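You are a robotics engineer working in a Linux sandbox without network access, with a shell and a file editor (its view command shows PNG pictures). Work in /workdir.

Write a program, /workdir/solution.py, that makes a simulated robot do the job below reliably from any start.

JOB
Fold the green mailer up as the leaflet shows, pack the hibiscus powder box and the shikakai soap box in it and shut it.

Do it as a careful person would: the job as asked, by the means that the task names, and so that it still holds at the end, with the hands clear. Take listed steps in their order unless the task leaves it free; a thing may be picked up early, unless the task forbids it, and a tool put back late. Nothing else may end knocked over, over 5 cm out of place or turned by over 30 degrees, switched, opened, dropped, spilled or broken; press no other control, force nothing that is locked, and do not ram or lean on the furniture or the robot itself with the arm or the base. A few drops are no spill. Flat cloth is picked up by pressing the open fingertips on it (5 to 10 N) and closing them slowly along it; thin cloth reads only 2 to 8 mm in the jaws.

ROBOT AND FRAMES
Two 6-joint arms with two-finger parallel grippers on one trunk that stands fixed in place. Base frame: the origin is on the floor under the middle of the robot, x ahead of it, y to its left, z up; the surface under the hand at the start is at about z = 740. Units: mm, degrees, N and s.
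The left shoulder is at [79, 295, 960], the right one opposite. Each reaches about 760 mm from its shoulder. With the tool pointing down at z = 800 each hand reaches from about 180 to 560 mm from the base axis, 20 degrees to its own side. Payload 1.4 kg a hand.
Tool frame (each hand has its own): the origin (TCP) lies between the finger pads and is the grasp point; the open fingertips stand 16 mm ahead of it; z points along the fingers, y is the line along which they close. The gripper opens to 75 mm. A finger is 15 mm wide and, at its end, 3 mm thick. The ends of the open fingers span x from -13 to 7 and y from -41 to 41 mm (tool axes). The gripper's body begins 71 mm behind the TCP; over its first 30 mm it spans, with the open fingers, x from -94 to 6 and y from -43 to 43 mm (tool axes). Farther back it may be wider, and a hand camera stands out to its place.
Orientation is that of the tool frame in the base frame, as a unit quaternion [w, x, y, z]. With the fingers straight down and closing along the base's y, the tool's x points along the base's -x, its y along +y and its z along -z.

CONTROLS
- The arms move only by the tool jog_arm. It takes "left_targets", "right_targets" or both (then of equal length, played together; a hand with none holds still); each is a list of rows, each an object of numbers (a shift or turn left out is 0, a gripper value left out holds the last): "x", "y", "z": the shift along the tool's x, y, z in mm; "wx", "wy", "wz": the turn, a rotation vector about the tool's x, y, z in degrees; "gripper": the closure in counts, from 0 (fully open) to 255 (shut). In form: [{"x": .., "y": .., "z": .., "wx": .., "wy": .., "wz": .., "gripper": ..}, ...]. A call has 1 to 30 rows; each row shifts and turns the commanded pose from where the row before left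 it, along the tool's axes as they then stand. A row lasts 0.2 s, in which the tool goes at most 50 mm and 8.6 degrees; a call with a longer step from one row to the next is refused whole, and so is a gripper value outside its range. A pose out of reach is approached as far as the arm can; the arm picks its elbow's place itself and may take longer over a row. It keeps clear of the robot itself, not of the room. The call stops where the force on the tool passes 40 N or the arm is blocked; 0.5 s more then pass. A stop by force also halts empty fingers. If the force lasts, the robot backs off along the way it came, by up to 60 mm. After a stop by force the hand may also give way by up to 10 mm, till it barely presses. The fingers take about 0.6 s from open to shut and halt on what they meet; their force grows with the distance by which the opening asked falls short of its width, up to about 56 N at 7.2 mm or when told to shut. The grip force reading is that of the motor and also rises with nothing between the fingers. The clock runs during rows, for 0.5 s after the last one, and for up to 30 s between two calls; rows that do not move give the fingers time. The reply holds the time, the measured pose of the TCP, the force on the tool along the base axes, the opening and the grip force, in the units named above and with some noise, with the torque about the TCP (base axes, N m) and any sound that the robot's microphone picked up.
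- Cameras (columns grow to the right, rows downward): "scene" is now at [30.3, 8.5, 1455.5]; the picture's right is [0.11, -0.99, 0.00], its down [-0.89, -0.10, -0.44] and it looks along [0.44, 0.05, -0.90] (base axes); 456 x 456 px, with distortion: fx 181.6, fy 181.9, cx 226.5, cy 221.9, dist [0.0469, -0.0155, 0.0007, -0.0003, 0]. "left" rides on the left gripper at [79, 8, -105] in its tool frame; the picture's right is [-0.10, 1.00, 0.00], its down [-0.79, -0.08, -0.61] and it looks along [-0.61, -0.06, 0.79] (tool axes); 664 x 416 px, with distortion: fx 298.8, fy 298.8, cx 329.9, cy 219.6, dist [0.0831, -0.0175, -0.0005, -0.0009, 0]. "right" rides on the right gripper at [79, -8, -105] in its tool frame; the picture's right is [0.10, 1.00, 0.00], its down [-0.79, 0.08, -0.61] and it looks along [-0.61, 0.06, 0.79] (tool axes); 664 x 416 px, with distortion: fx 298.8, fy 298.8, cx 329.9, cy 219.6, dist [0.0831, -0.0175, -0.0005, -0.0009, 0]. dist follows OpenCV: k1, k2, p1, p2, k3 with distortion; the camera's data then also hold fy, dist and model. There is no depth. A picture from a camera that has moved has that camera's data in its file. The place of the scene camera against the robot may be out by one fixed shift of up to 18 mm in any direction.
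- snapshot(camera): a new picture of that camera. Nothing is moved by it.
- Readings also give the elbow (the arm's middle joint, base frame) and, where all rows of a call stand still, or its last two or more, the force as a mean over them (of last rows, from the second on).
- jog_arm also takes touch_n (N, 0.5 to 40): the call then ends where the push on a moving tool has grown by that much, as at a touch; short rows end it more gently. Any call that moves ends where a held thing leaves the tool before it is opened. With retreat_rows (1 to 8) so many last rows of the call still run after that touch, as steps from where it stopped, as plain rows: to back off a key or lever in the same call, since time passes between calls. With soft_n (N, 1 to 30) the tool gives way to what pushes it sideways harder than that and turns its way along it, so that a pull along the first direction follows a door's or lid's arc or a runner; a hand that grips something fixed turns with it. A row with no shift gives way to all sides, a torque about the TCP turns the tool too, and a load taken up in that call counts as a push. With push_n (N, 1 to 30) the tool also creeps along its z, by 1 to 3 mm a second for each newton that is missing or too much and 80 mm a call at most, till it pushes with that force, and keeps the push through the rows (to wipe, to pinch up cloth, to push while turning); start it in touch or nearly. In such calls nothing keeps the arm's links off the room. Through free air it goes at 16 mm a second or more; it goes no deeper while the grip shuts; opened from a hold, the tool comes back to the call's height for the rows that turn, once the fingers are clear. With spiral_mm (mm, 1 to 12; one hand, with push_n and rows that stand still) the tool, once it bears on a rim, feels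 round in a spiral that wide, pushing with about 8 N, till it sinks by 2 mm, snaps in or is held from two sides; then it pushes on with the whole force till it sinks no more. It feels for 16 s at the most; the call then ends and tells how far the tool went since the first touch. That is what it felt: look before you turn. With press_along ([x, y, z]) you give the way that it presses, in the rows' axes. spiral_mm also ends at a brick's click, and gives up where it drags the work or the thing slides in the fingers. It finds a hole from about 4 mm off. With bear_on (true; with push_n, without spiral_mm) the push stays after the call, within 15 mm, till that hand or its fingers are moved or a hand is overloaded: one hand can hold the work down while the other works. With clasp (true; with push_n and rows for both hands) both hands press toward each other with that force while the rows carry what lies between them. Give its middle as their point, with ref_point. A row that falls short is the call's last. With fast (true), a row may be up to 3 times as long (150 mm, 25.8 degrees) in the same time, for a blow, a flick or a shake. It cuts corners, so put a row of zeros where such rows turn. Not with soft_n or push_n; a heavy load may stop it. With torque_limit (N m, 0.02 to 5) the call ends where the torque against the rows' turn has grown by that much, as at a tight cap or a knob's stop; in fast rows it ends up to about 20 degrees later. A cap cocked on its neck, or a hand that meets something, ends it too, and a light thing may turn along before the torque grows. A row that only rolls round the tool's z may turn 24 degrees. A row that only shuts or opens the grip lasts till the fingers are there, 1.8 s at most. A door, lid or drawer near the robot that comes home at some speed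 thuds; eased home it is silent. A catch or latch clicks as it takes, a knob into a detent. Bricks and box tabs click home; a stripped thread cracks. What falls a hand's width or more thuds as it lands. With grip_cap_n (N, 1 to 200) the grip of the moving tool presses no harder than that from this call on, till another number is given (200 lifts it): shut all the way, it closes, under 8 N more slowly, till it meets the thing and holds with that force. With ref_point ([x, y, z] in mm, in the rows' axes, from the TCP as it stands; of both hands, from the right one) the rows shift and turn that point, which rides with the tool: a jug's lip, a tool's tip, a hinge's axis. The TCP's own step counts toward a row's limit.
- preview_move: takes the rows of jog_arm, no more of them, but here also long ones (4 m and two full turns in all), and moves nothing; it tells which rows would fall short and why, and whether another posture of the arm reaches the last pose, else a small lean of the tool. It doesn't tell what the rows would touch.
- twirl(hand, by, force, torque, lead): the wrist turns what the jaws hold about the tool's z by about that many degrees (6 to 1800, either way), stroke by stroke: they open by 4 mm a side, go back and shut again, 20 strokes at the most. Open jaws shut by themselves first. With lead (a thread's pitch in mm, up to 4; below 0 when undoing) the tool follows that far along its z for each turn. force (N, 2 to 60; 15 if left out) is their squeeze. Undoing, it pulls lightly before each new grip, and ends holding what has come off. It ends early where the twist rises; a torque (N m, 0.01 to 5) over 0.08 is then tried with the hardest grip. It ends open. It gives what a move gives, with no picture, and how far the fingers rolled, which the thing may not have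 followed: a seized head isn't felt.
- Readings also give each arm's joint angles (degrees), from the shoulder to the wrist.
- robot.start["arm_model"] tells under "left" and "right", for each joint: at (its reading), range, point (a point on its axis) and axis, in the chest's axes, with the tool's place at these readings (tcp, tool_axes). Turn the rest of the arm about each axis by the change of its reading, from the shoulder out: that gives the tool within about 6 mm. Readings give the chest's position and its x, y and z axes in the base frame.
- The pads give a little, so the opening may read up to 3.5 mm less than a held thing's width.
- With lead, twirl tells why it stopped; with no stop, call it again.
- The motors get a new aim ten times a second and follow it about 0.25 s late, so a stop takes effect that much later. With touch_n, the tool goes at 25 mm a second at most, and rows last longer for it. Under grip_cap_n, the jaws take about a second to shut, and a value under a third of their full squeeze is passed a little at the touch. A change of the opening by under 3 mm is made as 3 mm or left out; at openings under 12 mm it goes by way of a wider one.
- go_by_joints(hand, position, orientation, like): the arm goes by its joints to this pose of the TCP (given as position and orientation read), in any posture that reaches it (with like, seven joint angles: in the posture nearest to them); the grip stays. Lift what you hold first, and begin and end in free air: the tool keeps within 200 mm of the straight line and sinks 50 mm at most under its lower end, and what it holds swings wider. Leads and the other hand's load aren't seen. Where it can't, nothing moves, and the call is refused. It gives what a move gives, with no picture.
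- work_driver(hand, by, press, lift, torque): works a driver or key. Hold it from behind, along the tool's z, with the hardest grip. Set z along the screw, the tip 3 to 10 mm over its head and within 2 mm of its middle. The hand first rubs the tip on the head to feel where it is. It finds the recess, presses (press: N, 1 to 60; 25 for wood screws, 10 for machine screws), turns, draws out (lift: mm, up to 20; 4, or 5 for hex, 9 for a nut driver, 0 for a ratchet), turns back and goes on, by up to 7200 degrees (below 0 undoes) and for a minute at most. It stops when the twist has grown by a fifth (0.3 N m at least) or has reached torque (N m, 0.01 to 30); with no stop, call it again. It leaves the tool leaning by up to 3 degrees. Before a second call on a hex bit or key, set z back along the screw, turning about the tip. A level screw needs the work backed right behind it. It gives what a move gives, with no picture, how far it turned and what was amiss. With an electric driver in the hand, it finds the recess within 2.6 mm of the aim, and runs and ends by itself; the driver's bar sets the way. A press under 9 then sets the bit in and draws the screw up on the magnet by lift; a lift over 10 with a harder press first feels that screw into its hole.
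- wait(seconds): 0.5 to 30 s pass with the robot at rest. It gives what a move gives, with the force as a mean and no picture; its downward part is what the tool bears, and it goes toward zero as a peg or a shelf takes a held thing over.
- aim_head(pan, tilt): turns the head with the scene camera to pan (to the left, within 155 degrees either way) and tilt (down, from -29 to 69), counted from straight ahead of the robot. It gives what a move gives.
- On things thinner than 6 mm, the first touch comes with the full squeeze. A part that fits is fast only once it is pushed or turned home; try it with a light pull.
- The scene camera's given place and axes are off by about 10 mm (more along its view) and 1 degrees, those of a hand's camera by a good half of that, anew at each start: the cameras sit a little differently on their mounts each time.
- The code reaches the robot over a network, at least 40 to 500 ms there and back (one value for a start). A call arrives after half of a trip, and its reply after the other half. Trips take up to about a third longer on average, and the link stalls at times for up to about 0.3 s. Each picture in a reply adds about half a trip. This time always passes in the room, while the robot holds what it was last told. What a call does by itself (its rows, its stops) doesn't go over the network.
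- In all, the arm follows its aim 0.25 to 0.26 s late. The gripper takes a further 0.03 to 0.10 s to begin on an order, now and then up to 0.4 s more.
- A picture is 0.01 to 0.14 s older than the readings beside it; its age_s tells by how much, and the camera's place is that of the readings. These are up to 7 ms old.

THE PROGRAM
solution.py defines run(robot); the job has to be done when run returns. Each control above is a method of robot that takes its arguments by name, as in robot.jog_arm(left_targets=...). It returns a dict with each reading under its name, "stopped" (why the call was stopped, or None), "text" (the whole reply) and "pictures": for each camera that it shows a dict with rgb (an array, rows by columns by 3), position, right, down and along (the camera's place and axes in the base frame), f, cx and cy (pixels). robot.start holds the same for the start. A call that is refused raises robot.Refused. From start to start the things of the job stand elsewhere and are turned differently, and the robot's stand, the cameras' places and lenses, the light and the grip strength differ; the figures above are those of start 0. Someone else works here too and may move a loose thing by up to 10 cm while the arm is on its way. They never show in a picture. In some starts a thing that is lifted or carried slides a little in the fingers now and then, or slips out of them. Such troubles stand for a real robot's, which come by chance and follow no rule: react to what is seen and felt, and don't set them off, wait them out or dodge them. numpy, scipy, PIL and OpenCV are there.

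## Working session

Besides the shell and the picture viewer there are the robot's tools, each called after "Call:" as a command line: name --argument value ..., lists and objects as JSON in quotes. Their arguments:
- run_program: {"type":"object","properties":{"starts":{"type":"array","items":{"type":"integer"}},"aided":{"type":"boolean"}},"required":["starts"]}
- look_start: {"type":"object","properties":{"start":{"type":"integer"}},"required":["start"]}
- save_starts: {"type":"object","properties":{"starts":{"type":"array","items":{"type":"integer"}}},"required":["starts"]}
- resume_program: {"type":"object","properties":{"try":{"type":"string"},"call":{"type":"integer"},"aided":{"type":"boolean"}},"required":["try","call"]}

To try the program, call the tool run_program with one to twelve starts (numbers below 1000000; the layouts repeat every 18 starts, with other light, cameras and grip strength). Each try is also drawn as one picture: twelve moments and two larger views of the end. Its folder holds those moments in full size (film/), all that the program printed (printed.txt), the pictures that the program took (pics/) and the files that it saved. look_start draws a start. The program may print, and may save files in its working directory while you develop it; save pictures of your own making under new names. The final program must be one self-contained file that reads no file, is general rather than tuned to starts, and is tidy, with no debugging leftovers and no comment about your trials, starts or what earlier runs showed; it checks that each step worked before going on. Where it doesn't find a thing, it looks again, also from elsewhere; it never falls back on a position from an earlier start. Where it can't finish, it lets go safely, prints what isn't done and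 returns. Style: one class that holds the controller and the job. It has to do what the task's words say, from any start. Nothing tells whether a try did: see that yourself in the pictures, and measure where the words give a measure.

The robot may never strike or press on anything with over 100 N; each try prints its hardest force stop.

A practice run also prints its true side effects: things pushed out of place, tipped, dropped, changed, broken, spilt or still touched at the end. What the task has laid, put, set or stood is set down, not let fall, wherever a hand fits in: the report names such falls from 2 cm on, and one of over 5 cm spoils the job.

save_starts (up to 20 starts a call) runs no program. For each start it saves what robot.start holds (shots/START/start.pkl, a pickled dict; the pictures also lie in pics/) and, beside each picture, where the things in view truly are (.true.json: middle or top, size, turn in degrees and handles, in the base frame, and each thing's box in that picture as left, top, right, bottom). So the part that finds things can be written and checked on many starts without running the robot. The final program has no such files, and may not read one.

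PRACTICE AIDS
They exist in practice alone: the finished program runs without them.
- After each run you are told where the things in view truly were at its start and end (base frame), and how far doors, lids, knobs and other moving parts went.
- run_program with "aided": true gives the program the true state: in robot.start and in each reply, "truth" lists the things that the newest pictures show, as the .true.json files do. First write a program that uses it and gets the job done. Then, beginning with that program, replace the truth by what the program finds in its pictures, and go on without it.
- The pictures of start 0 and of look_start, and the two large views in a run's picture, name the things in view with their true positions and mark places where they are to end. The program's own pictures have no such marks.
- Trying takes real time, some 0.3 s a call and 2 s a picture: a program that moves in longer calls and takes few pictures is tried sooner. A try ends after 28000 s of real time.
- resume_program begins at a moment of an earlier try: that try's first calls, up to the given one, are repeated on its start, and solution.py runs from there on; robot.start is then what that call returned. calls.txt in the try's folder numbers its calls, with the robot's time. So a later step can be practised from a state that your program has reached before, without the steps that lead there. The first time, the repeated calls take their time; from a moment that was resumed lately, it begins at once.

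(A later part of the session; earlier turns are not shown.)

```bash
cd /workdir; ls; wc -l src/*.py dev/*.py; cat dev/b.sh; cat dev/main.py; cat dev/devwrap.py
```

```text
dev
geo.py
pics
runs
shots
solution.py
src
start0
   372 src/a_geometry.py
   381 src/b_vision.py
   420 src/c_control.py
   232 src/d_looking.py
   370 src/e_placing.py
   486 src/f_folding.py
     4 src/g_run.py
     9 dev/an.py
    64 dev/calib.py
    12 dev/cam.py
    10 dev/crop.py
   171 dev/ctl.py
    95 dev/devwrap.py
    58 dev/dry.py
    26 dev/e1.py
    35 dev/e10.py
    24 dev/e11.py
    38 dev/e12.py
    16 dev/e13.py
    24 dev/e14.py
    25 dev/e15.py
    20 dev/e16.py
    20 dev/e17.py
    18 dev/e18.py
    11 dev/e19.py
    22 dev/e2.py
     7 dev/e20.py
     4 dev/e21.py
    10 dev/e22.py
    11 dev/e23.py
    10 dev/e24.py
     9 dev/e25.py
     7 dev/e26.py
     4 dev/e27.py
    16 dev/e28.py
     8 dev/e29.py
    16 dev/e3.py
    10 dev/e30.py
     7 dev/e31.py
    18 dev/e32.py
     8 dev/e33.py
    12 dev/e34.py
     9 dev/e35.py
     5 dev/e36.py
    10 dev/e37.py
     8 dev/e38.py
    16 dev/e39.py
    26 dev/e4.py
     3 dev/e40.py
     3 dev/e41.py
     4 dev/e42.py
     7 dev/e43.py
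     7 dev/e44.py
     5 dev/e45.py
     3 dev/e46.py
    19 dev/e5.py
    18 dev/e6.py
    33 dev/e7.py
    24 dev/e8.py
    33 dev/e9.py
     5 dev/ed.py
   131 dev/geom.py
    30 dev/kin.py
    49 dev/lib0.py
    28 dev/lt.py
    28 dev/lv.py
     5 dev/m1.py
    15 dev/m2.py
     2 dev/main.py
    39 dev/model.py
    13 dev/mont.py
    25 dev/off.py
   345 dev/prim.py
    11 dev/t1.py
     7 dev/t2.py
    19 dev/t3.py
    14 dev/t4.py
    17 dev/t5.py
    12 dev/t6.py
     9 dev/v1.py
     9 dev/v2.py
    23 dev/v3.py
    13 dev/v4.py
    10 dev/v5.py
    40 dev/vis0.py
    25 dev/vt.py
    17 dev/zero.py
  4294 total
# sh dev/b.sh [main file]: development build
cd /workdir; cat src/[a-f]_*.py dev/devwrap.py dev/${1:-main}.py > solution.py; python3 -c "import ast;ast.parse(open('solution.py').read())"

def run(robot): main(robot)


# ======================= development wrapper (not part of the program) =======================
import pickle, time, os, traceback, re
np.set_printoptions(precision=1, suppress=True, linewidth=220)
TN={'front wall':'front','back wall':'back','lid':'lid','tuck flap':'tuck'}
for _a,_b in (('right','R'),('left','L')):
    TN.update({_a+' outer wall':'outer'+_b,_a+' wall top':'top'+_b,_a+' inner wall':'inner'+_b,_a+' back ear':'back ear'+_b,_a+' front ear':'front ear'+_b,_a+' lid wing':'wing'+_b})
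def sh(n): return n.replace('back ear','be').replace('front ear','fe').replace('outer','o').replace('inner','i').replace('top','t').replace('wing','w')
def fm(v,d=0): return ','.join(f'%.{d}f'%a for a in v)
class Spy:
    def __init__(s,robot,job): s.r=robot; s.job=job; s.Refused=robot.Refused; s.start=robot.start
    def __getattr__(s,name):
        def f(**kw):
            r=getattr(s.r,name)(**kw); j=s.job; j.calls+=1; j.take_truth(r)
            odd=[l for l in r['text'].splitlines() if not re.match(r'(time|left_|right_|chest|head pan|left joints|right joints|heard: click|stops so far)',l)]
            if odd and name!='snapshot': j.log('TEXT',' | '.join(odd)[:400])
            if name=='snapshot': j.last_pic=(kw['camera'],r['pictures'][kw['camera']])
            return r
        return f
class Dev(MailerJob):
    def __init__(s,robot):
        s.calls=0; s.tang={}; s.tpose=None; s.tbox={}; s.shown={}; s.t0=time.time(); s.npic=0
        MailerJob.__init__(s,Spy(robot,s))
    def log(s,*a): open('trace.txt','a').write(' '.join(map(str,(s.calls,*a)))+'\n')
    def take_truth(s,r):
        piv={}
        for t in r.get('truth') or []:
            n=TN.get(t['name'][13:])
            if n: s.tang[n]=t['now']; piv[n]=t['pivot']
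            if t['name'].endswith(' box'): s.tbox[t['name']]=np.array([*t['centre'],t['yaw'],t.get('tilt',0)])
            if t['name']=='green mailer': s.tpose=np.array([*t['centre'][:2],t['yaw']]); s.tlift=(t['centre'][2]-741,t['tilt'])
    def off(s):
        if s.tpose is None or s.pose is None: return ''
        d=s.tpose-s.pose; return 'mv'+fm([*(spin(Z,-s.pose[2])@[*d[:2],0])[:2]*[s.flip,1],wrap(d[2])*s.flip],1)+(' lift%.0f,%.0f'%s.tlift if max(s.tlift)>1 else '')
    def play(s,hand,rows,cap=None):
        try: MailerJob.play(s,hand,rows,cap)
        finally:
            if rows and s.pose is not None:
                ch={n:round(a) for n,a in s.tang.items() if abs(a-s.shown.get(n,0))>1.5}; s.shown.update({n:s.tang[n] for n in ch}); r=s.reading; o=f'{hand[0]} n{len(rows)}'
                if hand in s.goal and norm(s.reached(hand)-s.goal[hand].place)<40: o+=f" g{fm(s.goal[hand].place)} e{fm(s.reached(hand)-s.goal[hand].place)} F{fm(spin(Z,-s.pose[2])@r[hand+'_wrist_force']*[s.flip,1,1])} op{r[hand+'_opening']:.1f}/{r[hand+'_gripper_force']:.0f}"
                else: o+=' fly '+fm(r[hand+'_position'])+' e%.0f'%norm(s.measured(hand)[0]-s.aim[hand][0])
                s.log(o,s.off(),' '.join(f'{sh(n)}={a}' for n,a in s.mirrored(ch).items()),'CLICK'*('heard: click' in r['text']),r['stopped'] or '')
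    def view(s,camera):
        v=MailerJob.view(s,camera); os.makedirs('v',exist_ok=True)
        pickle.dump(dict(cam=camera,pic=s.last_pic[1],read={k:a for k,a in s.reading.items() if k!='pictures'},x=s.errors,scene=s.scene_camera,pose=s.pose,angles=s.angles,tpose=s.tpose,tang=dict(s.tang),tbox=dict(s.tbox),locked=set(s.clicked)),open(f'v/{s.calls:04d}.pkl','wb')); return v
    def read_folds(s,views,pose):
        f=MailerJob.read_folds(s,views,pose); s.share=max(f.share,s.share); return f
    def look(s,*hands):
        if s.script is not None: return
        t=time.time(); s.share=0; MailerJob.look(s,*hands)
        s.log('LOOK %.2f %.0fs'%(s.share,time.time()-t),fm(s.pose),s.off(),' '.join(f'{sh(n)}={a:.0f}'+(f'/{s.tang[n]:.0f}' if n in s.tang and abs(s.tang[n]-a)>2 else '') for n,a in s.angles.items() if abs(a)>2 or abs(s.tang.get(n,0))>2))
    def locate_box(s,name):
        MailerJob.locate_box(s,name); s.log('BOX',name[:4],fm(s.boxes[name]),'true',fm(s.tbox.get(name,[])))
    def save(s,name):
        d={k:v for k,v in s.__dict__.items() if k not in('robot','reading','last_pic')}; d['room']=tuple(s.room) if s.room else None; d['goal']={}
        pickle.dump(d,open(f'state_{s.calls}.pkl','wb')); s.log('SAVE',name,'t%.0f real%.0f'%(s.reading['time'],time.time()-s.t0))
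    def load_state(s,run,call):
        s.__dict__.update(pickle.load(open(f'/workdir/runs/{run}/state_{call}.pkl','rb'))); s.room=Room(*s.room); s.t0=time.time(); s.clicked=s.__dict__.pop('locked',s.clicked)
    def prepare(s,stage):
        t=time.time(); v=MailerJob.prepare(s,stage); sc=s.rehearse(v)[0]
        s.log('PREP',stage.title[4:18],fm(s.pose),v.flip,v.worker,'leeway %.0f'%s.leeway(sc,s.pose[None])[0],'%.0fs'%(time.time()-t)); s.save('prepared'); return v
    def course(s,cost,toll):
        tc,path=MailerJob.course(s,cost,toll); s.log('COURSE',fm(path[0]),'->',fm(path[-1]),'cost %.0f togo %.0f'%(at_poses(cost,path[-1:])[0],at_poses(tc,path[:1])[0])); return tc,path
    def attempt(s,stage):
        if not stage.done(): s.save(stage.title)
        if s.STOP and s.STOP in stage.title: raise Setback('dev stop')
        MailerJob.attempt(s,stage)
    def call(s,control,**kw):
        try: MailerJob.call(s,control,**kw)
        except Setback as e: s.log('SETBACK',e); raise
    def require(s,c,trouble):
        if s.script is None and not c: s.log('SETBACK',trouble)
        MailerJob.require(s,c,trouble)
    def glance(s): MailerJob.glance(s); s.log('GLANCE',fm(s.pose),s.off())
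    def begin(s):
        if s.RESUME:
            s.load_state(*s.RESUME[:2])
            if len(s.RESUME)>2:
                s.calls=s.RESUME[2]; s.aim={h:s.measured(h) for h in SIDE}; s.take_truth(s.reading); s.pose=s.tpose.copy(); s.angles={**s.angles,**s.tang}; s.recover(); s.glance(); s.look()
        else: MailerJob.begin(s); s.log('CAL',fm(s.pose),s.off(),*[fm(e,1) for e in s.errors.values()])
    RESUME=None; STOP=None
def _logged(n):
    def f(s,*a,**k):
        if s.script is None: s.log('>',n,*[x if isinstance(x,str) else fm(x) for x in a if isinstance(x,str) or isinstance(x,np.ndarray) and x.shape==(3,) and n in('put','pick')])
        return getattr(MailerJob,n)(s,*a,**k)
    return f
for _n in 'pry take_edge hold_down hold_front push_ear nudge_back crease_side roll_side seat_side crease_flap squeeze_flap carry drag park put pick draw_box recover'.split(): setattr(Dev,_n,_logged(_n))
def main(robot,table={},stop=None):
    t=robot.start['time']; Dev.RESUME=None; Dev.STOP=stop
    if t>0: Dev.RESUME,Dev.STOP=table[min(table,key=lambda k:abs(k-t))]
    s=Dev(robot)
    try: s.do()
    except Exception: s.log(traceback.format_exc()); print('CRASH',traceback.format_exc()[-300:])
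    s.log('END real%.0f'%(time.time()-s.t0))
```

```bash
cd /workdir; cat src/a_geometry.py
```

```text
"""Fold the green mailer as its leaflet shows, pack the two boxes in it and shut it.

Units are mm, degrees, N and s. The mailer's frame has its origin on the table under the middle
of the base panel, y toward the lid and z up. A pose of the mailer is (x, y, yaw) in the base frame.
"""
from collections import namedtuple
from functools import partial
from itertools import islice, product

import cv2
import numpy as np
from scipy.ndimage import distance_transform_edt, grey_erosion, map_coordinates
from scipy.optimize import least_squares
from scipy.sparse.csgraph import dijkstra
from scipy.spatial.distance import cdist
from scipy.spatial.transform import Rotation

X, Y, Z = np.eye(3)
TABLE = 740.0


# ---------------------------------------------------------------------------------- geometry

def unit(v):
    v = np.asarray(v, float)
    return v / (np.linalg.norm(v, axis=-1, keepdims=True) + 1e-12)


def norm(v):
    return np.sqrt(np.sum(np.square(v), -1))


def cos_sin(degrees):
    return np.cos(np.radians(degrees)), np.sin(np.radians(degrees))


def wrap(degrees):
    return (degrees + 180) % 360 - 180


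def spin(axis, degrees):
    """Rotation about an axis; an array of angles gives an array of matrices."""
    x, y, z = axis
    k = np.array([[0, -z, y], [z, 0, -x], [-y, x, 0]]) / np.sqrt(x * x + y * y + z * z)
    c, s = cos_sin(np.asarray(degrees, float)[..., None, None])
    return np.eye(3) + s * k + (1 - c) * (k @ k)


def turned(rotation, v):
    """Rotations applied to vectors, both with any leading dimensions."""
    return (rotation @ np.asarray(v, float)[..., None])[..., 0]


def from_vector(degrees):
    return Rotation.from_rotvec(np.radians(degrees)).as_matrix()


def to_vector(rotation):
    return np.degrees(Rotation.from_matrix(rotation).as_rotvec())


def nearest_rotation(matrix):
    u, _, v = np.linalg.svd(matrix)
    return u @ v


def pointing(z, x):
    """Tool orientation with the fingers along z and the tool's x as near to x as can be."""
    z = unit(z)
    x = unit(x - z * (x @ z))
    return np.array([x, np.cross(z, x), z]).T


def on_table(pose):
    """Rotation and origin of a frame that lies on the table at (x, y, yaw)."""
    pose = np.asarray(pose, float)
    return spin(Z, pose[..., 2]), pose * [1, 1, 0] + TABLE * Z


def cuboid_gap(points, cuboids):
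    """Distance of each point from the nearest of some cuboids (rotation, centre, half sizes)."""
    gap = np.full(points.shape[:-1], 1e3)
    for rotation, centre, half in cuboids:
        gap = np.minimum(gap, norm(np.maximum(abs((points - centre) @ rotation) - half, 0)))
    return gap


# ------------------------------------------------------------------------------------- arms

SIDE = {'left': 1, 'right': -1}
OTHER = {'left': 'right', 'right': 'left'}
ARM_BASE = {hand: np.array([60, 300.0 * side, 960]) for hand, side in SIDE.items()}
LIMITS = np.array([[-148, 173], [-88, 118], [2, 175], [-88, 88], [2, 178], [-118, 118]], float)
STIFFNESS = np.array([80, 80, 80, 10, 10, 10.0])          # of the joints, N m per radian
UPPER_ARM, FOREARM, WRIST_DROP = 264.0, np.array([245, 0, 60.0]), 74.0
FLANGE_TO_TCP = np.array([-44, 0, -166.3])
DOWN = np.diag([-1.0, 1, -1])
TIP = np.array([0, 0, 16.0])                              # between the fingertips, tool frame
FULL_OPENING = 75.0
TRUNK_OUTLINE = np.array([166, 425.0])                    # half sizes of the plate that bears the arms
TRUNK = [(np.eye(3), np.array(centre, float), np.array(half, float)) for centre, half in (
    ((0, 0, 828), (*TRUNK_OUTLINE, 29)), ((77, 300, 920), (56, 56, 85)), ((77, -300, 920), (56, 56, 85)),
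    ((5, 0, 1170), (40, 40, 320)))]                       # plate, shoulders and the head's mast

# The arm as balls (x, y, z, radius): on the forearm, on the wrist, on the gripper, on a finger.
FOREARM_BALLS = np.array([(0, 0, 0, 52)] + [(x, 0, 58, 40) for x in (0, 48, 96, 144, 192)], float)
WRIST_BALLS = np.array([(0, -14, 74, 42), (0, 14, 74, 42), (48, 0, 5, 35), (72, 0, 5, 35)], float)
BODY_BALLS = np.array([(x, y, -83, 22) for x in (-76, -44, -12) for y in (-24, 24)]
                      + [(-44, 0, z, 34) for z in (-112, -140, -168)]
                      + [(83, -10, -113, 22), (83, 10, -113, 22), (15, 0, -118, 14),
                         (42, 0, -118, 14), (-84, 0, -101, 21)], float)
FINGER_BALLS = np.array([(0, 2, 11, 5), (0, 3, 1, 6), (-11, 3, 1, 6), (-2, 4, -12, 8),
                         (-20, 4, -12, 8), (-4, 6, -27, 10), (-32, 6, -27, 10), (-7, 9, -44, 13),
                         (-28, 9, -44, 13), (-48, 9, -44, 13), (-9, 13, -58, 14),
                         (-38, 13, -58, 14), (-68, 13, -58, 14)], float)
RADII = np.concatenate([FOREARM_BALLS, WRIST_BALLS, BODY_BALLS, FINGER_BALLS, FINGER_BALLS])[:, 3]
ARM_BALLS = len(FOREARM_BALLS) + len(WRIST_BALLS)
BULKY_BALLS = ARM_BALLS + len(BODY_BALLS)

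Chain = namedtuple('Chain', 'tcp tool pivots axes forearm wrist')


def forward(hand, q):
    """The arm at joint angles q (any leading dimensions)."""
    side, q = SIDE[hand], np.asarray(q, float)
    yawed = spin(Z, -side * q[..., 0])
    upper = yawed @ spin(Y, q[..., 1])
    forearm = upper @ spin(Y, q[..., 2] - 90)
    wrist = forearm @ spin(Y, q[..., 3] - 90)
    rolled = wrist @ spin(X, side * (q[..., 4] - 90))
    flange = rolled @ spin(Z, side * q[..., 5])
    shoulder = ARM_BASE[hand] + 20 * yawed[..., 0]
    elbow = shoulder + UPPER_ARM * upper[..., 2]
    knuckle = elbow + forearm @ FOREARM
    centre = knuckle - WRIST_DROP * wrist[..., 2]
    pivots = np.stack([ARM_BASE[hand] + 0 * elbow, shoulder, elbow, knuckle, centre, centre], -2)
    axes = np.stack([-side * yawed[..., 2]] + [yawed[..., 1]] * 3
                    + [side * wrist[..., 0], side * rolled[..., 2]], -2)
    return Chain(centre + flange @ FLANGE_TO_TCP, flange @ DOWN, pivots, axes, forearm, wrist)


def inverse(hand, tcp, tool):
    """Joint angles for tool poses, and how far they stay from the joints' and the reach's limits."""
    side, flange = SIDE[hand], tool @ DOWN
    centre = tcp - flange @ FLANGE_TO_TCP - ARM_BASE[hand]
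    yaw = np.arctan2(centre[..., 1], centre[..., 0])
    m = spin(Z, -np.degrees(yaw)) @ flange
    pitch = np.arctan2(m[..., 0, 2], m[..., 2, 2])
    out = norm(centre[..., :2]) - 20 + WRIST_DROP * np.sin(pitch)
    up = centre[..., 2] + WRIST_DROP * np.cos(pitch)
    span, fore = np.hypot(out, up), norm(FOREARM)
    bend = np.arccos(np.clip((span**2 - UPPER_ARM**2 - fore**2) / (2 * UPPER_ARM * fore), -1, 1))
    lift = np.arctan2(out, up) - np.arctan2(fore * np.sin(bend), UPPER_ARM + fore * np.cos(bend))
    elbow = bend + np.arctan2(FOREARM[2], FOREARM[0])
    q = np.degrees(np.stack([-side * yaw, lift, elbow, pitch + np.pi - lift - elbow,
                             np.pi / 2 - side * np.arcsin(np.clip(m[..., 1, 2], -1, 1)),
                             side * np.arctan2(m[..., 1, 0], m[..., 1, 1])], -1))
    return q, np.minimum(joint_margin(q), (UPPER_ARM + fore - span) / 2)


def joint_margin(q):
    return np.minimum(q - LIMITS[:, 0], LIMITS[:, 1] - q).min(-1)


def arm_balls(chain, opening):
    """Centres of the balls that stand for the arm; their radii are RADII."""
    finger = FINGER_BALLS[:, :3] + Y * opening / 2
    parts = ((FOREARM_BALLS, chain.forearm, chain.pivots[..., 2, :]),
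             (WRIST_BALLS, chain.wrist, chain.pivots[..., 4, :]),
             (np.r_[BODY_BALLS[:, :3], finger, finger * [1, -1, 1]], chain.tool, chain.tcp))
    return np.concatenate([balls[:, :3] @ np.swapaxes(rotation, -1, -2) + origin[..., None, :]
                           for balls, rotation, origin in parts], -2)


def arm_gap(balls, others):
    """The gap between one arm, short of its gripper, and the bulk of the other."""
    apart = norm(balls[..., :ARM_BALLS, None, :] - others[..., None, :BULKY_BALLS, :])
    return (apart - RADII[:BULKY_BALLS] - RADII[:ARM_BALLS, None]).min((-2, -1))


def joint_torques(chain, point, force, torque=np.zeros(3)):
    """Torques (N m) at the joints from a force at a point and a torque in N mm."""
    moments = np.cross(point[..., None, :] - chain.pivots, force[..., None, :]) + torque[..., None, :]
    return (chain.axes * moments).sum(-1) / 1000


def gravity_torques(hand, q):
    """Torques of the links' weights on the three joints that sag under them."""
    chain = forward(hand, q)
    p = np.moveaxis(chain.pivots, -2, 0)
    loads = (((p[1] + p[2]) / 2, 1.2, 1), ((p[2] + p[3]) / 2, 1.0, 2), ((p[3] + p[4]) / 2, 0.4, 3),
             (p[4], 0.4, 4), (chain.tcp + chain.tool @ [-36, 0, -90], 0.7, 5))
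    return sum(joint_torques(chain, point, -9.81 * mass * Z) * (np.arange(6) <= joint)
               for point, mass, joint in loads)[..., 1:4]


# What is unknown of an arm: joint offsets (0:6), sag (6:9), shift (9:12) and tilt (12:14) of its
# base, shift (14:17) and turn (17:20) of its camera.
ERROR_MEAN = np.r_[np.zeros(6), 0.03, 0.03, 0.25, np.zeros(11)]
ERROR_SPREAD = np.r_[0.5, 0.6, 0.6, 2.5, 2, 2.5, 0.06, 0.08, 0.3, 9, 6, 5, 0.3, 0.5, [4] * 3, [0.3] * 3]
CAMERA_PLACE = {hand: np.array([79.2, 7.85 * side, -104.7]) for hand, side in SIDE.items()}
CAMERA_AXES = {hand: nearest_rotation([[-0.0976 * side, -0.7865, -0.6099],
                                       [0.9952, -0.0771 * side, -0.0598 * side],
                                       [0, -0.6128, 0.7902]]) for hand, side in SIDE.items()}


def sag_of(errors, gravity):
    sag = np.zeros(gravity.shape[:-1] + (6,))
    sag[..., 1:4] = errors[6:9] * gravity
    return sag


def true_pose(hand, errors, q, gravity=None):
    """Where the tool really is when the joints read q."""
    gravity = gravity_torques(hand, q) if gravity is None else gravity
    chain = forward(hand, q + errors[:6] + sag_of(errors, gravity))
    tilt = spin(X, errors[12]) @ spin(Y, errors[13])
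    return ARM_BASE[hand] + errors[9:12] + (chain.tcp - ARM_BASE[hand]) @ tilt.T, tilt @ chain.tool


def readings_for(hand, errors, tcp, tool):
    """What the joints must read for the tool to be really at a pose, and their margin."""
    tilt = spin(X, errors[12]) @ spin(Y, errors[13])
    q, margin = inverse(hand, ARM_BASE[hand] + (tcp - ARM_BASE[hand] - errors[9:12]) @ tilt,
                        tilt.T @ tool)
    reach = np.where(margin < joint_margin(q), margin, np.inf)
    q = q - errors[:6]
    q = q - sag_of(errors, gravity_torques(hand, q))
    return q, np.minimum(reach, joint_margin(q))


def camera_mount(hand, errors):
    return from_vector(errors[17:20]) @ CAMERA_AXES[hand], CAMERA_PLACE[hand] + errors[14:17]


def camera_pose(hand, errors, q, gravity=None):
    tcp, tool = true_pose(hand, errors, q, gravity)
    axes, place = camera_mount(hand, errors)
    return tool @ axes, tcp + tool @ place


# ----------------------------------------------------------------------------------- mailer

CARD = 2.7
Panel = namedtuple('Panel', 'parent hinge axis outline')


def mailer_panels():
    """The panels of the flat blank, parents first. A positive angle folds a panel up and in."""
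    def mirrored(outline):
        return [(-x, y) for x, y in outline[::-1]]

    def whole(half):
        return half + mirrored(half)

    ear = [(89.9, 60), (138.5, 60.5), (142.3, 64), (142.3, 102), (117, 115.8), (89.9, 117.8)]
    panels = {
        'base': (None, (0, 0), (1, 0), whole([(93.3, -56.5), (93.3, 56.5)])),
        'front': ('base', (0, -56.5), (-1, 0), whole(
            [(4, -109.6), (8, -112.5), (10.5, -119.5), (89.9, -119.5), (89.9, -56.5)])),
        'back': ('base', (0, 56.5), (1, 0), whole([(89.9, 56.5), (89.9, 119.6)])),
        'lid': ('back', (0, 119.6), (1, 0), whole([(82, 119.6), (82, 229.3)])),
        'tuck': ('lid', (0, 229.3), (1, 0), whole(
            [(77.5, 229.3), (77.5, 265), (76, 273), (71.5, 279.2), (65.3, 283.5), (58, 285.3)]))}
    for side, sign in (('R', 1), ('L', -1)):
        for name, parent, x, outline in (
                ('outer', 'base', 93.3, [(93.3, -58), (156.2, -58), (156.2, 58), (93.3, 58)]),
                ('top', 'outer' + side, 156.2,
                 [(156.2, -53.5), (163.1, -53.5), (163.1, 53.5), (156.2, 53.5)]),
                ('inner', 'top' + side, 163.1,
                 [(163.1, -53.5), (225.3, -50.6), (225.3, 50.6), (163.1, 53.5)]),
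                ('back ear', 'back', 89.9, ear),
                ('front ear', 'front', 89.9, [(x, -y) for x, y in ear[::-1]]),
                ('wing', 'lid', 82, [(82, 122), (90, 124), (101, 128.5), (112.5, 137), (125, 151),
                                     (136, 168), (136, 204), (82, 222.7)])):
            panels[name + side] = (parent, (sign * x, 0), (0, -sign),
                                   outline if sign > 0 else mirrored(outline))
    return {name: Panel(parent, np.array([*hinge, 0.0]), np.array([*axis, 0.0]), np.array(outline))
            for name, (parent, hinge, axis, outline) in panels.items()}


PANELS = mailer_panels()
FOLDS = list(PANELS)[1:]


def panel_frames(angles):
    """Rotation and origin that take each panel from the flat blank into the mailer's frame."""
    frames = {'base': (np.eye(3), Z * CARD / 2)}
    for name in FOLDS:
        panel, angle = PANELS[name], angles.get(name, 0)
        rotation, origin = frames[panel.parent]
        if angle:
            fold = spin(panel.axis, angle)
            rotation, origin = rotation @ fold, rotation @ (panel.hinge - fold @ panel.hinge) + origin
        frames[name] = rotation, origin
    return frames


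def placed_frames(pose, angles):
    """The same into the base frame."""
    yaw, centre = on_table(pose)
    return {name: (yaw @ rotation, yaw @ origin + centre)
            for name, (rotation, origin) in panel_frames(angles).items()}


def panel_cuboids(frames):
    cuboids = []
    for name, (rotation, origin) in frames.items():
        low, high = PANELS[name].outline.min(0), PANELS[name].outline.max(0)
        cuboids.append((rotation, rotation[:, :2] @ (low + high) / 2 + origin,
                        np.r_[(high - low) / 2, CARD / 2]))
    return cuboids


def panel_corners(angles):
    """The corners of all panels in the mailer's frame."""
    return np.concatenate([PANELS[name].outline @ rotation[:, :2].T + origin
                           for name, (rotation, origin) in panel_frames(angles).items()])


def on_card(name, angles, x, y, off=0):
    """Where a point of the flat blank is when folded, off its middle plane toward the inside."""
    rotation, origin = panel_frames(angles)[name]
    return rotation @ [x, y, off] + origin


def stacked(frames, numbers):
    """The frames of the panels with these numbers, as two arrays."""
    rotations, origins = zip(*frames.values())
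    return np.array(rotations)[numbers], np.array(origins)[numbers]


def face_points(angles):
    """Points spread evenly over the card, in the mailer's frame."""
    grid = np.mgrid[-221:222:17, -114:283:17, 0:1].reshape(3, -1).T
    grid = grid[panel_at(grid) >= 0]
    rotations, origins = stacked(panel_frames(angles), panel_at(grid))
    return turned(rotations, grid) + origins


def card_samples(angles):
    return np.r_[face_points(angles)[::6], panel_corners(angles)[::2]]


def blank_labels():
    """A map of the flat blank, two cells a millimetre, with the number of the panel in each."""
    labels = np.full((1200, 1200), -1, np.int32)
    for number, panel in enumerate(PANELS.values()):
        cv2.fillPoly(labels, [np.int32(np.round((panel.outline + 300) * 16))], number, shift=3)
    return labels


def panel_at(points):
    cells = np.clip(np.round((points[..., :2] + 300) * 2), 0, 1199).astype(int)
    return LABELS[cells[..., 1], cells[..., 0]]


def edge_samples(spacing=5.0):
    """Points along all panels' edges: panel number, place, outward normal, whether it is cut."""
    samples = []
    for number, panel in enumerate(PANELS.values()):
        for a, b in zip(panel.outline, np.roll(panel.outline, -1, 0)):
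            count, along = int(norm(b - a) / spacing), unit(b - a)
            samples += [(number, *(a + (b - a) * (i + 0.5) / count), 0, along[1], -along[0], 0)
                        for i in range(count)]
    samples = np.array(samples)
    number, place, normal = samples[:, 0].astype(int), samples[:, 1:4], samples[:, 4:]
    return number, place, normal, panel_at(place + normal) < 0


LABELS = blank_labels()
EDGE_PANEL, EDGE_PLACE, EDGE_NORMAL, EDGE_CUT = edge_samples()
```

```bash
cd /workdir; cat src/c_control.py
```

```text
# ---------------------------------------------------------------------------------- control

# A waypoint in the mailer's frame: the tool's point (tool frame) is to be at place and to put force
# and torque (N mm) on what it touches; opening sets the jaws; folds is how the card then stands.
Way = namedtuple('Way', 'place tool force point opening torque folds',
                 defaults=(np.zeros(3), TIP, None, np.zeros(3), {}))
# The same without the mirror, as a rehearsal notes it; without a tcp the hand goes to rest.
Moment = namedtuple('Moment', 'hand tcp tool place force torque opening angles', defaults=[None] * 7)
Variant = namedtuple('Variant', 'flip worker action')
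Stage = namedtuple('Stage', 'title done variants')

REST = {hand: inverse(hand, np.array([250, 295.0 * side, 1010]), DOWN)[0] for hand, side in SIDE.items()}
TALLEST_THING = TABLE + 280
POSE_STEP = np.array([20, 20, 7.5])
POSES = np.mgrid[220:641:20, -360:281:20, -180:180:7.5].transpose(1, 2, 3, 0)
AMPLE, HOPELESS = 14.0, -6.0                              # leeway, in degrees or in steps of 2 mm
GRABS = np.array([(194, 0), (-194, 0), (105, 186), (-105, 186), (0, 257), (0, 30),
                  (116, 88), (-116, 88), (116, -88), (-116, -88)], float)
PAD_CENTRE = np.array([0, 0, 10.0])
PACKING_LEAN = 31
EAR_IN, STANDING = 81, 80
SIDE_SHAPES = [(90, 82, 98)] + [(outer, top, inner) for outer in range(4, 70, 8)
                                for top, inner in ((0, 12), (15, 25), (28, 48), (39, 70), (50, 65))]


class Setback(Exception):
    """A step did not go as it should."""


def at_poses(field, poses):
    """Interpolates a field that is given on POSES."""
    index = (poses - POSES[0, 0, 0]) / POSE_STEP
    index[..., :2] = np.clip(index[..., :2], 0, np.array(field.shape[:2]) - 1)
    return map_coordinates(field, np.moveaxis(index, -1, 0), order=1, mode='grid-wrap')


def placed(points, poses):
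    """Points of the mailer's frame in the base frame, for one pose or for each of several."""
    yaw, centre = on_table(poses)
    return points @ np.swapaxes(yaw, -1, -2) + centre[..., None, :]


def dragged(poses, grabs, pulls):
    """Where the flat blank gets to when a fingertip on it at grabs is drawn by pulls (base frame)."""
    def rotated(yaw, v):
        c, s = cos_sin(yaw)
        return np.stack([c * v[..., 0] - s * v[..., 1], s * v[..., 0] + c * v[..., 1]], -1)

    yaw, lever = poses[..., 2], grabs - [0, 65]
    for _ in range(5):
        arm = rotated(yaw, lever)
        moment = arm[..., 0] * pulls[..., 1] - arm[..., 1] * pulls[..., 0]
        yaw = yaw + np.degrees(0.138 * moment / (17000 + norm(lever)**2))
    finger = poses[..., :2] + rotated(poses[..., 2], grabs)
    return np.concatenate([finger + 0.9 * pulls - rotated(yaw, grabs), yaw[..., None]], -1), finger


def blend(a, b, share):
    return a @ from_vector(share * to_vector(a.T @ b))


def leaning(lean, heading=0):
    """Fingers down, but pointing lean degrees toward the heading; the camera trails."""
    return spin(Z, heading) @ spin(Y, -lean) @ DOWN


def along_side(angle, lean):
    """Fingers pointing inward along a side wall that stands at an angle, leaning toward the lid."""
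    return spin(Y, 90 - angle) @ leaning(lean, 90)


def low_corner(tool, y=0):
    """The lower corner of a fingertip that is y from the middle, in the tool frame."""
    return TIP + [-5.5 * np.sign(round(tool[2, 0], 2)), y, 0]


def astride(name, angles, at, azimuth, tilt=0, off=0, **more):
    """Fingers on either face of a panel, come in from an azimuth of the flat blank."""
    out = spin(Z, azimuth) @ X
    across = np.cross(out, Z)
    tool = panel_frames(angles)[name][0] @ spin(across, tilt) @ pointing(-out, across)
    return Way(on_card(name, angles, *at, off), tool, folds=angles, **more)


def side_angles(outer, top, inner):
    return {'outerR': outer, 'topR': top, 'innerR': inner}


class MailerJob:
    """Drives the robot through the job.

    Steps are written for the mailer's right side, with one hand as the worker and the other as its
    helper; flip = -1 mirrors them. While script is a list they are only rehearsed into it.
    """

    def __init__(self, robot):
        self.robot, self.reading = robot, robot.start
        self.random = np.random.default_rng(0)
        self.errors = {hand: ERROR_MEAN for hand in SIDE}
        self.aim = {hand: self.measured(hand) for hand in SIDE}
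        self.bias = {hand: np.zeros(3) for hand in SIDE}
        self.jaws = {hand: FULL_OPENING for hand in SIDE}
        self.goal = {}
        self.holding = set()
        self.load = {hand: None for hand in SIDE}
        self.clicks = 0
        self.flip, self.worker, self.script = 1, 'right', None
        self.pose, self.angles = None, {name: 0.0 for name in FOLDS}
        self.clicked = set()
        self.boxes, self.packed = {}, set()
        self.room, self.scene_camera, self.wood, self.later_zones = None, None, {}, {}

    # ------------------------------------------------------------------------ readings, frames

    def call(self, control, **arguments):
        try:
            self.reading = getattr(self.robot, control)(**arguments)
        except self.robot.Refused as refusal:
            raise Setback(f'{control} was refused: {refusal}') from None
        self.clicks += sum(line.count('click') for line in self.reading['text'].splitlines()
                           if line.startswith('heard'))
        if self.reading['stopped'] or 'out of reach' in self.reading['text']:
            self.aim = {hand: self.measured(hand) for hand in SIDE}
            raise Setback(self.reading['stopped'] or 'a move fell short')

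    def measured(self, hand):
        w, x, y, z = self.reading[hand + '_orientation']
        return np.array(self.reading[hand + '_position'], float), Rotation.from_quat([x, y, z, w]).as_matrix()

    def joints(self, hand):
        return inverse(hand, *self.measured(hand))[0]

    def opening(self, hand, rehearsed):
        return self.reading[hand + '_opening'] if self.script is None else rehearsed

    def require(self, condition, trouble):
        if self.script is None and not condition:
            raise Setback(trouble)

    @property
    def helper(self):
        return OTHER[self.worker]

    def mirrored(self, angles):
        """Folds as the steps see them, and back."""
        swap = {'R': 'L', 'L': 'R'} if self.flip < 0 else {}
        return {name[:-1] + swap.get(name[-1], name[-1]): angle for name, angle in angles.items()}

    def fold(self, name):
        return self.mirrored(self.angles)[name]

    def expect(self, folds):
        self.angles = {**self.angles, **self.mirrored(folds)}

    def moment(self, hand, way):
        across = np.array([self.flip, 1, 1])
        return Moment(hand, (way.place - way.tool @ way.point) * across,
                      way.tool * across[:, None] * [1, self.flip, 1], way.place * across,
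                      way.force * across, way.torque * across * self.flip, self.jaws[hand], self.angles)

    def from_base(self, place, tool):
        """A place and an orientation of the base frame as the steps see them."""
        yaw, centre = on_table(self.pose)
        across = np.array([self.flip, 1, 1])
        return (place - centre) @ yaw * across, yaw.T @ tool * across[:, None] * [1, self.flip, 1]

    def reached(self, hand):
        """Where the working point of the hand's last waypoint really is."""
        if self.script is not None:
            return self.goal[hand].place
        tcp, tool = self.from_base(*true_pose(hand, self.errors[hand], self.joints(hand)))
        return tcp + tool @ self.goal[hand].point

    # --------------------------------------------------------------------------------- moving

    def postures(self, moment, poses):
        """Joint readings for a moment, their margin, and the command that also gives its force.

        The joints are springs, so a force is a deflection.
        """
        yaw, centre = on_table(poses)
        q, margin = readings_for(moment.hand, self.errors[moment.hand], centre + yaw @ moment.tcp,
                                 yaw @ moment.tool)
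        chain = forward(moment.hand, q)
        load = joint_torques(chain, chain.tcp + yaw @ (moment.place - moment.tcp), yaw @ moment.force,
                             yaw @ moment.torque)
        return q, margin, q + np.degrees(load / STIFFNESS)

    def joints_for(self, hand, way):
        _, margin, command = self.postures(self.moment(hand, way), self.pose)
        self.require(margin > HOPELESS, 'a pose is out of reach')
        return np.clip(command, LIMITS[:, 0] + 1, LIMITS[:, 1] - 1)

    def note(self, hand, way):
        self.goal[hand] = way
        self.expect(way.folds)
        if way.opening is not None:
            self.jaws[hand] = float(np.clip(way.opening, 0, FULL_OPENING))
            if way.opening > 12:
                self.holding.discard(hand)
        if self.script is not None:
            self.script.append(self.moment(hand, way))

    def play(self, hand, rows, cap=None):
        """Sends rows of (TCP, orientation, opening or None), given as the readings would be."""
        options, targets, aims = {} if cap is None else {'grip_cap_n': cap}, [], [self.aim[hand]]
        for tcp, tool, opening in rows:
            shift, turn = tcp - aims[-1][0], to_vector(aims[-1][1].T @ tool)
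            count = int(max(norm(shift) / 48, norm(turn) / 8.4)) + 1
            for _ in range(count):
                last_tcp, last_tool = aims[-1]
                step = np.r_[shift @ last_tool, turn] / count
                targets.append(dict(zip(('x', 'y', 'z', 'wx', 'wy', 'wz'), step.tolist())))
                if opening is not None:
                    targets[-1]['gripper'] = round(255 * (1 - opening / FULL_OPENING))
                aims.append((last_tcp + shift / count, last_tool @ from_vector(turn / count)))
        for first in range(0, len(targets), 30):
            self.call('jog_arm', **{hand + '_targets': targets[first:first + 30]}, **options)
            self.aim[hand] = aims[min(first + 30, len(targets))]

    def rows_to(self, hand, start, way, step, turn):
        chain = forward(hand, self.joints_for(hand, way))
        shift = chain.tcp + self.bias[hand] - start[0]
        count = max(1, int(np.ceil(max(norm(shift) / step, norm(to_vector(start[1].T @ chain.tool)) / turn))))
        opening = None if way.opening is None else self.jaws[hand]
        return [(start[0] + shift * share, blend(start[1], chain.tool, share), opening)
                for share in np.arange(1, count + 1) / count]

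    def move(self, hand, *ways, step=30, turn=8, cap=None):
        """Straight through waypoints, at most step (mm) and turn (degrees) a row."""
        rows = []
        for way in ways:
            self.note(hand, way)
            if self.script is None:
                rows += self.rows_to(hand, rows[-1] if rows else self.aim[hand], way, step, turn)
        self.play(hand, rows, cap)

    def grip(self, hand, opening, rows=3, cap=200):
        self.move(hand, *[self.goal[hand]._replace(opening=opening)] * rows, cap=cap)

    def settle(self, hand, tolerance=0.8, tries=3):
        """In free air: takes out what friction and weight leave between command and hand."""
        for _ in range(tries):
            miss = self.goal[hand].place - self.reached(hand)
            if norm(miss) < tolerance:
                break
            self.require(norm(miss) < 35, 'the hand is held up by something')
            self.bias[hand] = self.bias[hand] + 0.9 * spin(Z, self.pose[2]) @ (miss * [self.flip, 1, 1])
            self.move(hand, self.goal[hand])

    def dwell(self, seconds):
        if self.script is None:
            self.call('wait', seconds=seconds)

    def balls(self, hand, q, opening):
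        tcp, tool = true_pose(hand, self.errors[hand], q)
        return arm_balls(forward(hand, q)._replace(tcp=tcp, tool=tool), opening)

    def room_gap(self, balls, radii):
        things = np.hypot(np.maximum(on_map(self.room.things, balls), 0), np.maximum(balls[..., 2] - TALLEST_THING, 0))
        return (np.minimum(things, on_map(self.room.bounds, balls)) - radii).min(-1)

    def box_cuboids(self, without=None):
        return [(spin(Z, pose[2]), np.r_[pose[:2], TABLE + BOXES[name][2] / 2], BOXES[name] / 2)
                for name, pose in self.boxes.items() if name != without and name not in self.packed]

    def clearance(self, hand, q, opening, without=None, table=True):
        """The room that an arm and its load have at joint readings q (one a row)."""
        balls, radii = self.balls(hand, q, opening), RADII
        if self.load[hand] is not None:
            tcp, tool = true_pose(hand, self.errors[hand], q)
            balls = np.concatenate([balls, tcp[:, None] + self.load[hand] @ np.swapaxes(tool, 1, 2)], 1)
            radii = np.r_[RADII, np.full(len(self.load[hand]), 10)]
        solids = panel_cuboids(placed_frames(self.pose, self.angles)) + self.box_cuboids(without)
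        other = self.balls(OTHER[hand], self.joints(OTHER[hand]), self.jaws[OTHER[hand]])
        gap = cuboid_gap(balls, solids + TRUNK)
        gap = np.minimum(gap, (cdist(balls.reshape(-1, 3), other) - RADII).min(1).reshape(gap.shape) - 5)
        if table:
            gap = np.minimum(gap, balls[..., 2] - TABLE)
        return np.minimum((gap - radii).min(1), self.room_gap(balls, radii))

    def detours(self, hand, ends):
        """Postures to fly by: the ends drawn back, raised and set upright, and some high ones."""
        tcps, tools = [], []
        for q in ends:
            chain = forward(hand, q)
            upright = np.degrees(np.arccos(np.clip(-chain.tool[2, 2], -1, 1))) * unit(np.cross(chain.tool[:, 2], -Z))
            inward = unit((ARM_BASE[hand] - chain.tcp) * [1, 1, 0])
            for back, up, near, share in ((45, 0, 0, 0), (100, 0, 0, 0), (0, 50, 0, 0), (0, 120, 0, 0),
                                          (40, 70, 0, 0.3), (0, 130, 50, 0.5), (0, 60, 70, 0),
                                          (0, 200, 30, 0.5), (0, 200, 110, 0.8)):
                tcps.append(chain.tcp - back * chain.tool[:, 2] + up * Z + near * inward)
                tools.append(from_vector(share * upright) @ chain.tool)
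        q, margin = inverse(hand, np.array(tcps), np.array(tools))
        spread = self.random.uniform([-20, -10, 70, 20, 60, -100], [60, 45, 130, 80, 120, 100], (24, 6))
        return np.r_[q[margin > 2], spread, [REST[hand]]]

    def route(self, hand, start, end, opening):
        """Joint readings along a path that keeps clear of everything, and the room at each."""
        nodes = np.r_[[start, end], self.detours(hand, (start, end))]
        gaps = self.clearance(hand, nodes, opening)
        keep = (gaps > min(15, *gaps[:2])) | (np.arange(len(nodes)) < 2)
        nodes, gaps = nodes[keep], gaps[keep]
        balls = self.balls(hand, nodes, opening)[:, ::3]
        length = np.maximum(norm(balls[:, None] - balls).max(-1), 2 * abs(nodes[:, None] - nodes).max(-1))
        cost, legs = length + 40, {}
        while True:
            before, path = dijkstra(cost, indices=0, return_predecessors=True)[1], [1]
            while path[0] != 0:
                path.insert(0, before[path[0]])
            unseen = [leg for leg in zip(path, path[1:]) if leg not in legs]
            if not unseen:
                break
            for a, b in unseen:
                q = np.linspace(nodes[a], nodes[b], int(length[a, b] / 14) + 2)[1:]
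                gap = self.clearance(hand, q, opening)
                away = norm(self.balls(hand, q, opening)[:, None, ::3] - balls[:2]).max(-1)
                wanted = np.minimum(32, (gaps[:2] - 3 + 0.25 * away).min(1))
                legs[a, b] = q, gap
                cost[a, b] += np.sum(np.square(np.maximum(wanted - gap, 0)) + 500 * (gap < min(3, *gaps[:2]) - 3))
        legs = [legs[leg] for leg in zip(path, path[1:])]
        self.require(min(gap.min() for _, gap in legs) > min(3, *gaps[:2]) - 6, 'there is no free way for the arm')
        return legs

    def travel(self, hand, end, opening=None):
        """Flies to a posture, the slower the less room there is."""
        other = OTHER[hand]
        between = cdist(self.balls(hand, end, FULL_OPENING), self.balls(other, self.joints(other), FULL_OPENING))
        if other not in self.holding and (between - RADII - RADII[:, None]).min() < 40:
            self.rest(other)
        start = inverse(hand, *self.aim[hand])[0]
        width = max(self.reading[hand + '_opening'], opening or 0)
        rows, last = [], self.aim[hand]
        for postures, gaps in self.route(hand, start, end, width):
            fine = np.linspace(start, postures[-1], 4 * len(postures) + 1)[1:]
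            chain, start = forward(hand, fine), postures[-1]
            for i, (tcp, tool, gap) in enumerate(zip(chain.tcp, chain.tool, np.repeat(gaps, 4))):
                pace = np.clip(gap / 50, 0.4, 1)
                if i == len(fine) - 1 or norm(tcp - last[0]) > 40 * pace or norm(to_vector(last[1].T @ tool)) > 6.3 * pace + 0.4:
                    rows.append((tcp, tool, None))
                    last = tcp, tool
            if gaps[-1] < 60:
                rows.append(rows[-1])
        if opening is not None:
            rows[len(rows) // 3] = rows[len(rows) // 3][:2] + (opening,)
            self.jaws[hand] = opening
        self.bias[hand] = np.zeros(3)
        self.play(hand, rows, cap=200 if self.load[hand] is None else None)

    def fly(self, hand, way):
        self.note(hand, way)
        if self.script is None:
            self.travel(hand, self.joints_for(hand, way), None if way.opening is None else self.jaws[hand])

    def rest(self, *hands):
        for hand in hands:
            if self.script is not None:
                self.script.append(Moment(hand))
            elif abs(inverse(hand, *self.aim[hand])[0] - REST[hand]).max() > 1:
                self.travel(hand, REST[hand], 0)

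    def approach(self, hand, hover, *near):
        """Flies to hover, makes sure that the mailer is still there, and comes to rest nearer by."""
        self.fly(hand, hover)
        if self.script is None and not self.holding:
            self.require(not self.mailer_moved(), 'the mailer was moved')
        if near:
            self.move(hand, *near)
            self.settle(hand)

    def lift_off(self, hand, height):
        place, tool = self.reached(hand), self.goal[hand].tool
        self.move(hand, Way(place + 5 * Z, tool), Way(place + height * Z, tool))
        self.holding.discard(hand)

    def pinch(self, hand, way, cap=200):
        self.move(hand, way._replace(opening=0), way, way, way, step=6, cap=cap)
        self.holding.add(hand)
        self.check_card(hand)

    def check_card(self, hand):
        self.require(1.0 < self.opening(hand, CARD) < 12, 'the card is not in the jaws')

    def withdraw(self, hand):
        """Lets go of whatever the hand has and draws it out, along its fingers if it can."""
        q = self.joints(hand)
        self.holding.discard(hand)
        tcp, tool = self.measured(hand)
        opening = self.reading[hand + '_opening']
        if self.load[hand] is None and self.clearance(hand, q[None], opening)[0] > 15:
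            return
        self.load[hand] = None
        self.jaws[hand] = min(max(opening + 12, 30), FULL_OPENING) if opening > 1 else 0
        rows = [(self.aim[hand][0] + (tcp - self.aim[hand][0]) * share, blend(self.aim[hand][1], tool, share), None)
                for share in (0.25, 0.5, 0.75, 1)] + [(tcp, tool, self.jaws[hand])] * 3
        directions = unit([-tool[:, 2], Z * 0.4 - tool[:, 2], Z - tool[:, 2], Z])
        postures, margin = inverse(hand, tcp + 60 * directions, np.array([tool] * 4))
        merit = np.minimum(self.clearance(hand, postures, self.jaws[hand]), 25) + 5 * np.minimum(margin, 0)
        direction = directions[np.argmax(merit - 3 * np.arange(4))]
        self.play(hand, rows + [(tcp + direction * d, tool, None) for d in range(10, 61, 10)], cap=200)

    def recover(self):
        """Brings both hands clear and gives the arms a known command again."""
        for action in (self.withdraw, self.rest, self.anchor):
            for hand in sorted(SIDE, key=lambda hand: hand in self.holding):
                for _ in range(3):
                    try:
                        action(hand)
                        break
                    except Setback:
                        continue

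    def anchor(self, hand):
        if abs(self.joints(hand) - REST[hand]).max() < 20:
            chain = forward(hand, REST[hand])
            self.call('go_by_joints', hand=hand, position=chain.tcp.tolist(),
                      orientation=np.roll(Rotation.from_matrix(chain.tool).as_quat(), 1).tolist())
            self.aim[hand] = chain.tcp, chain.tool
```

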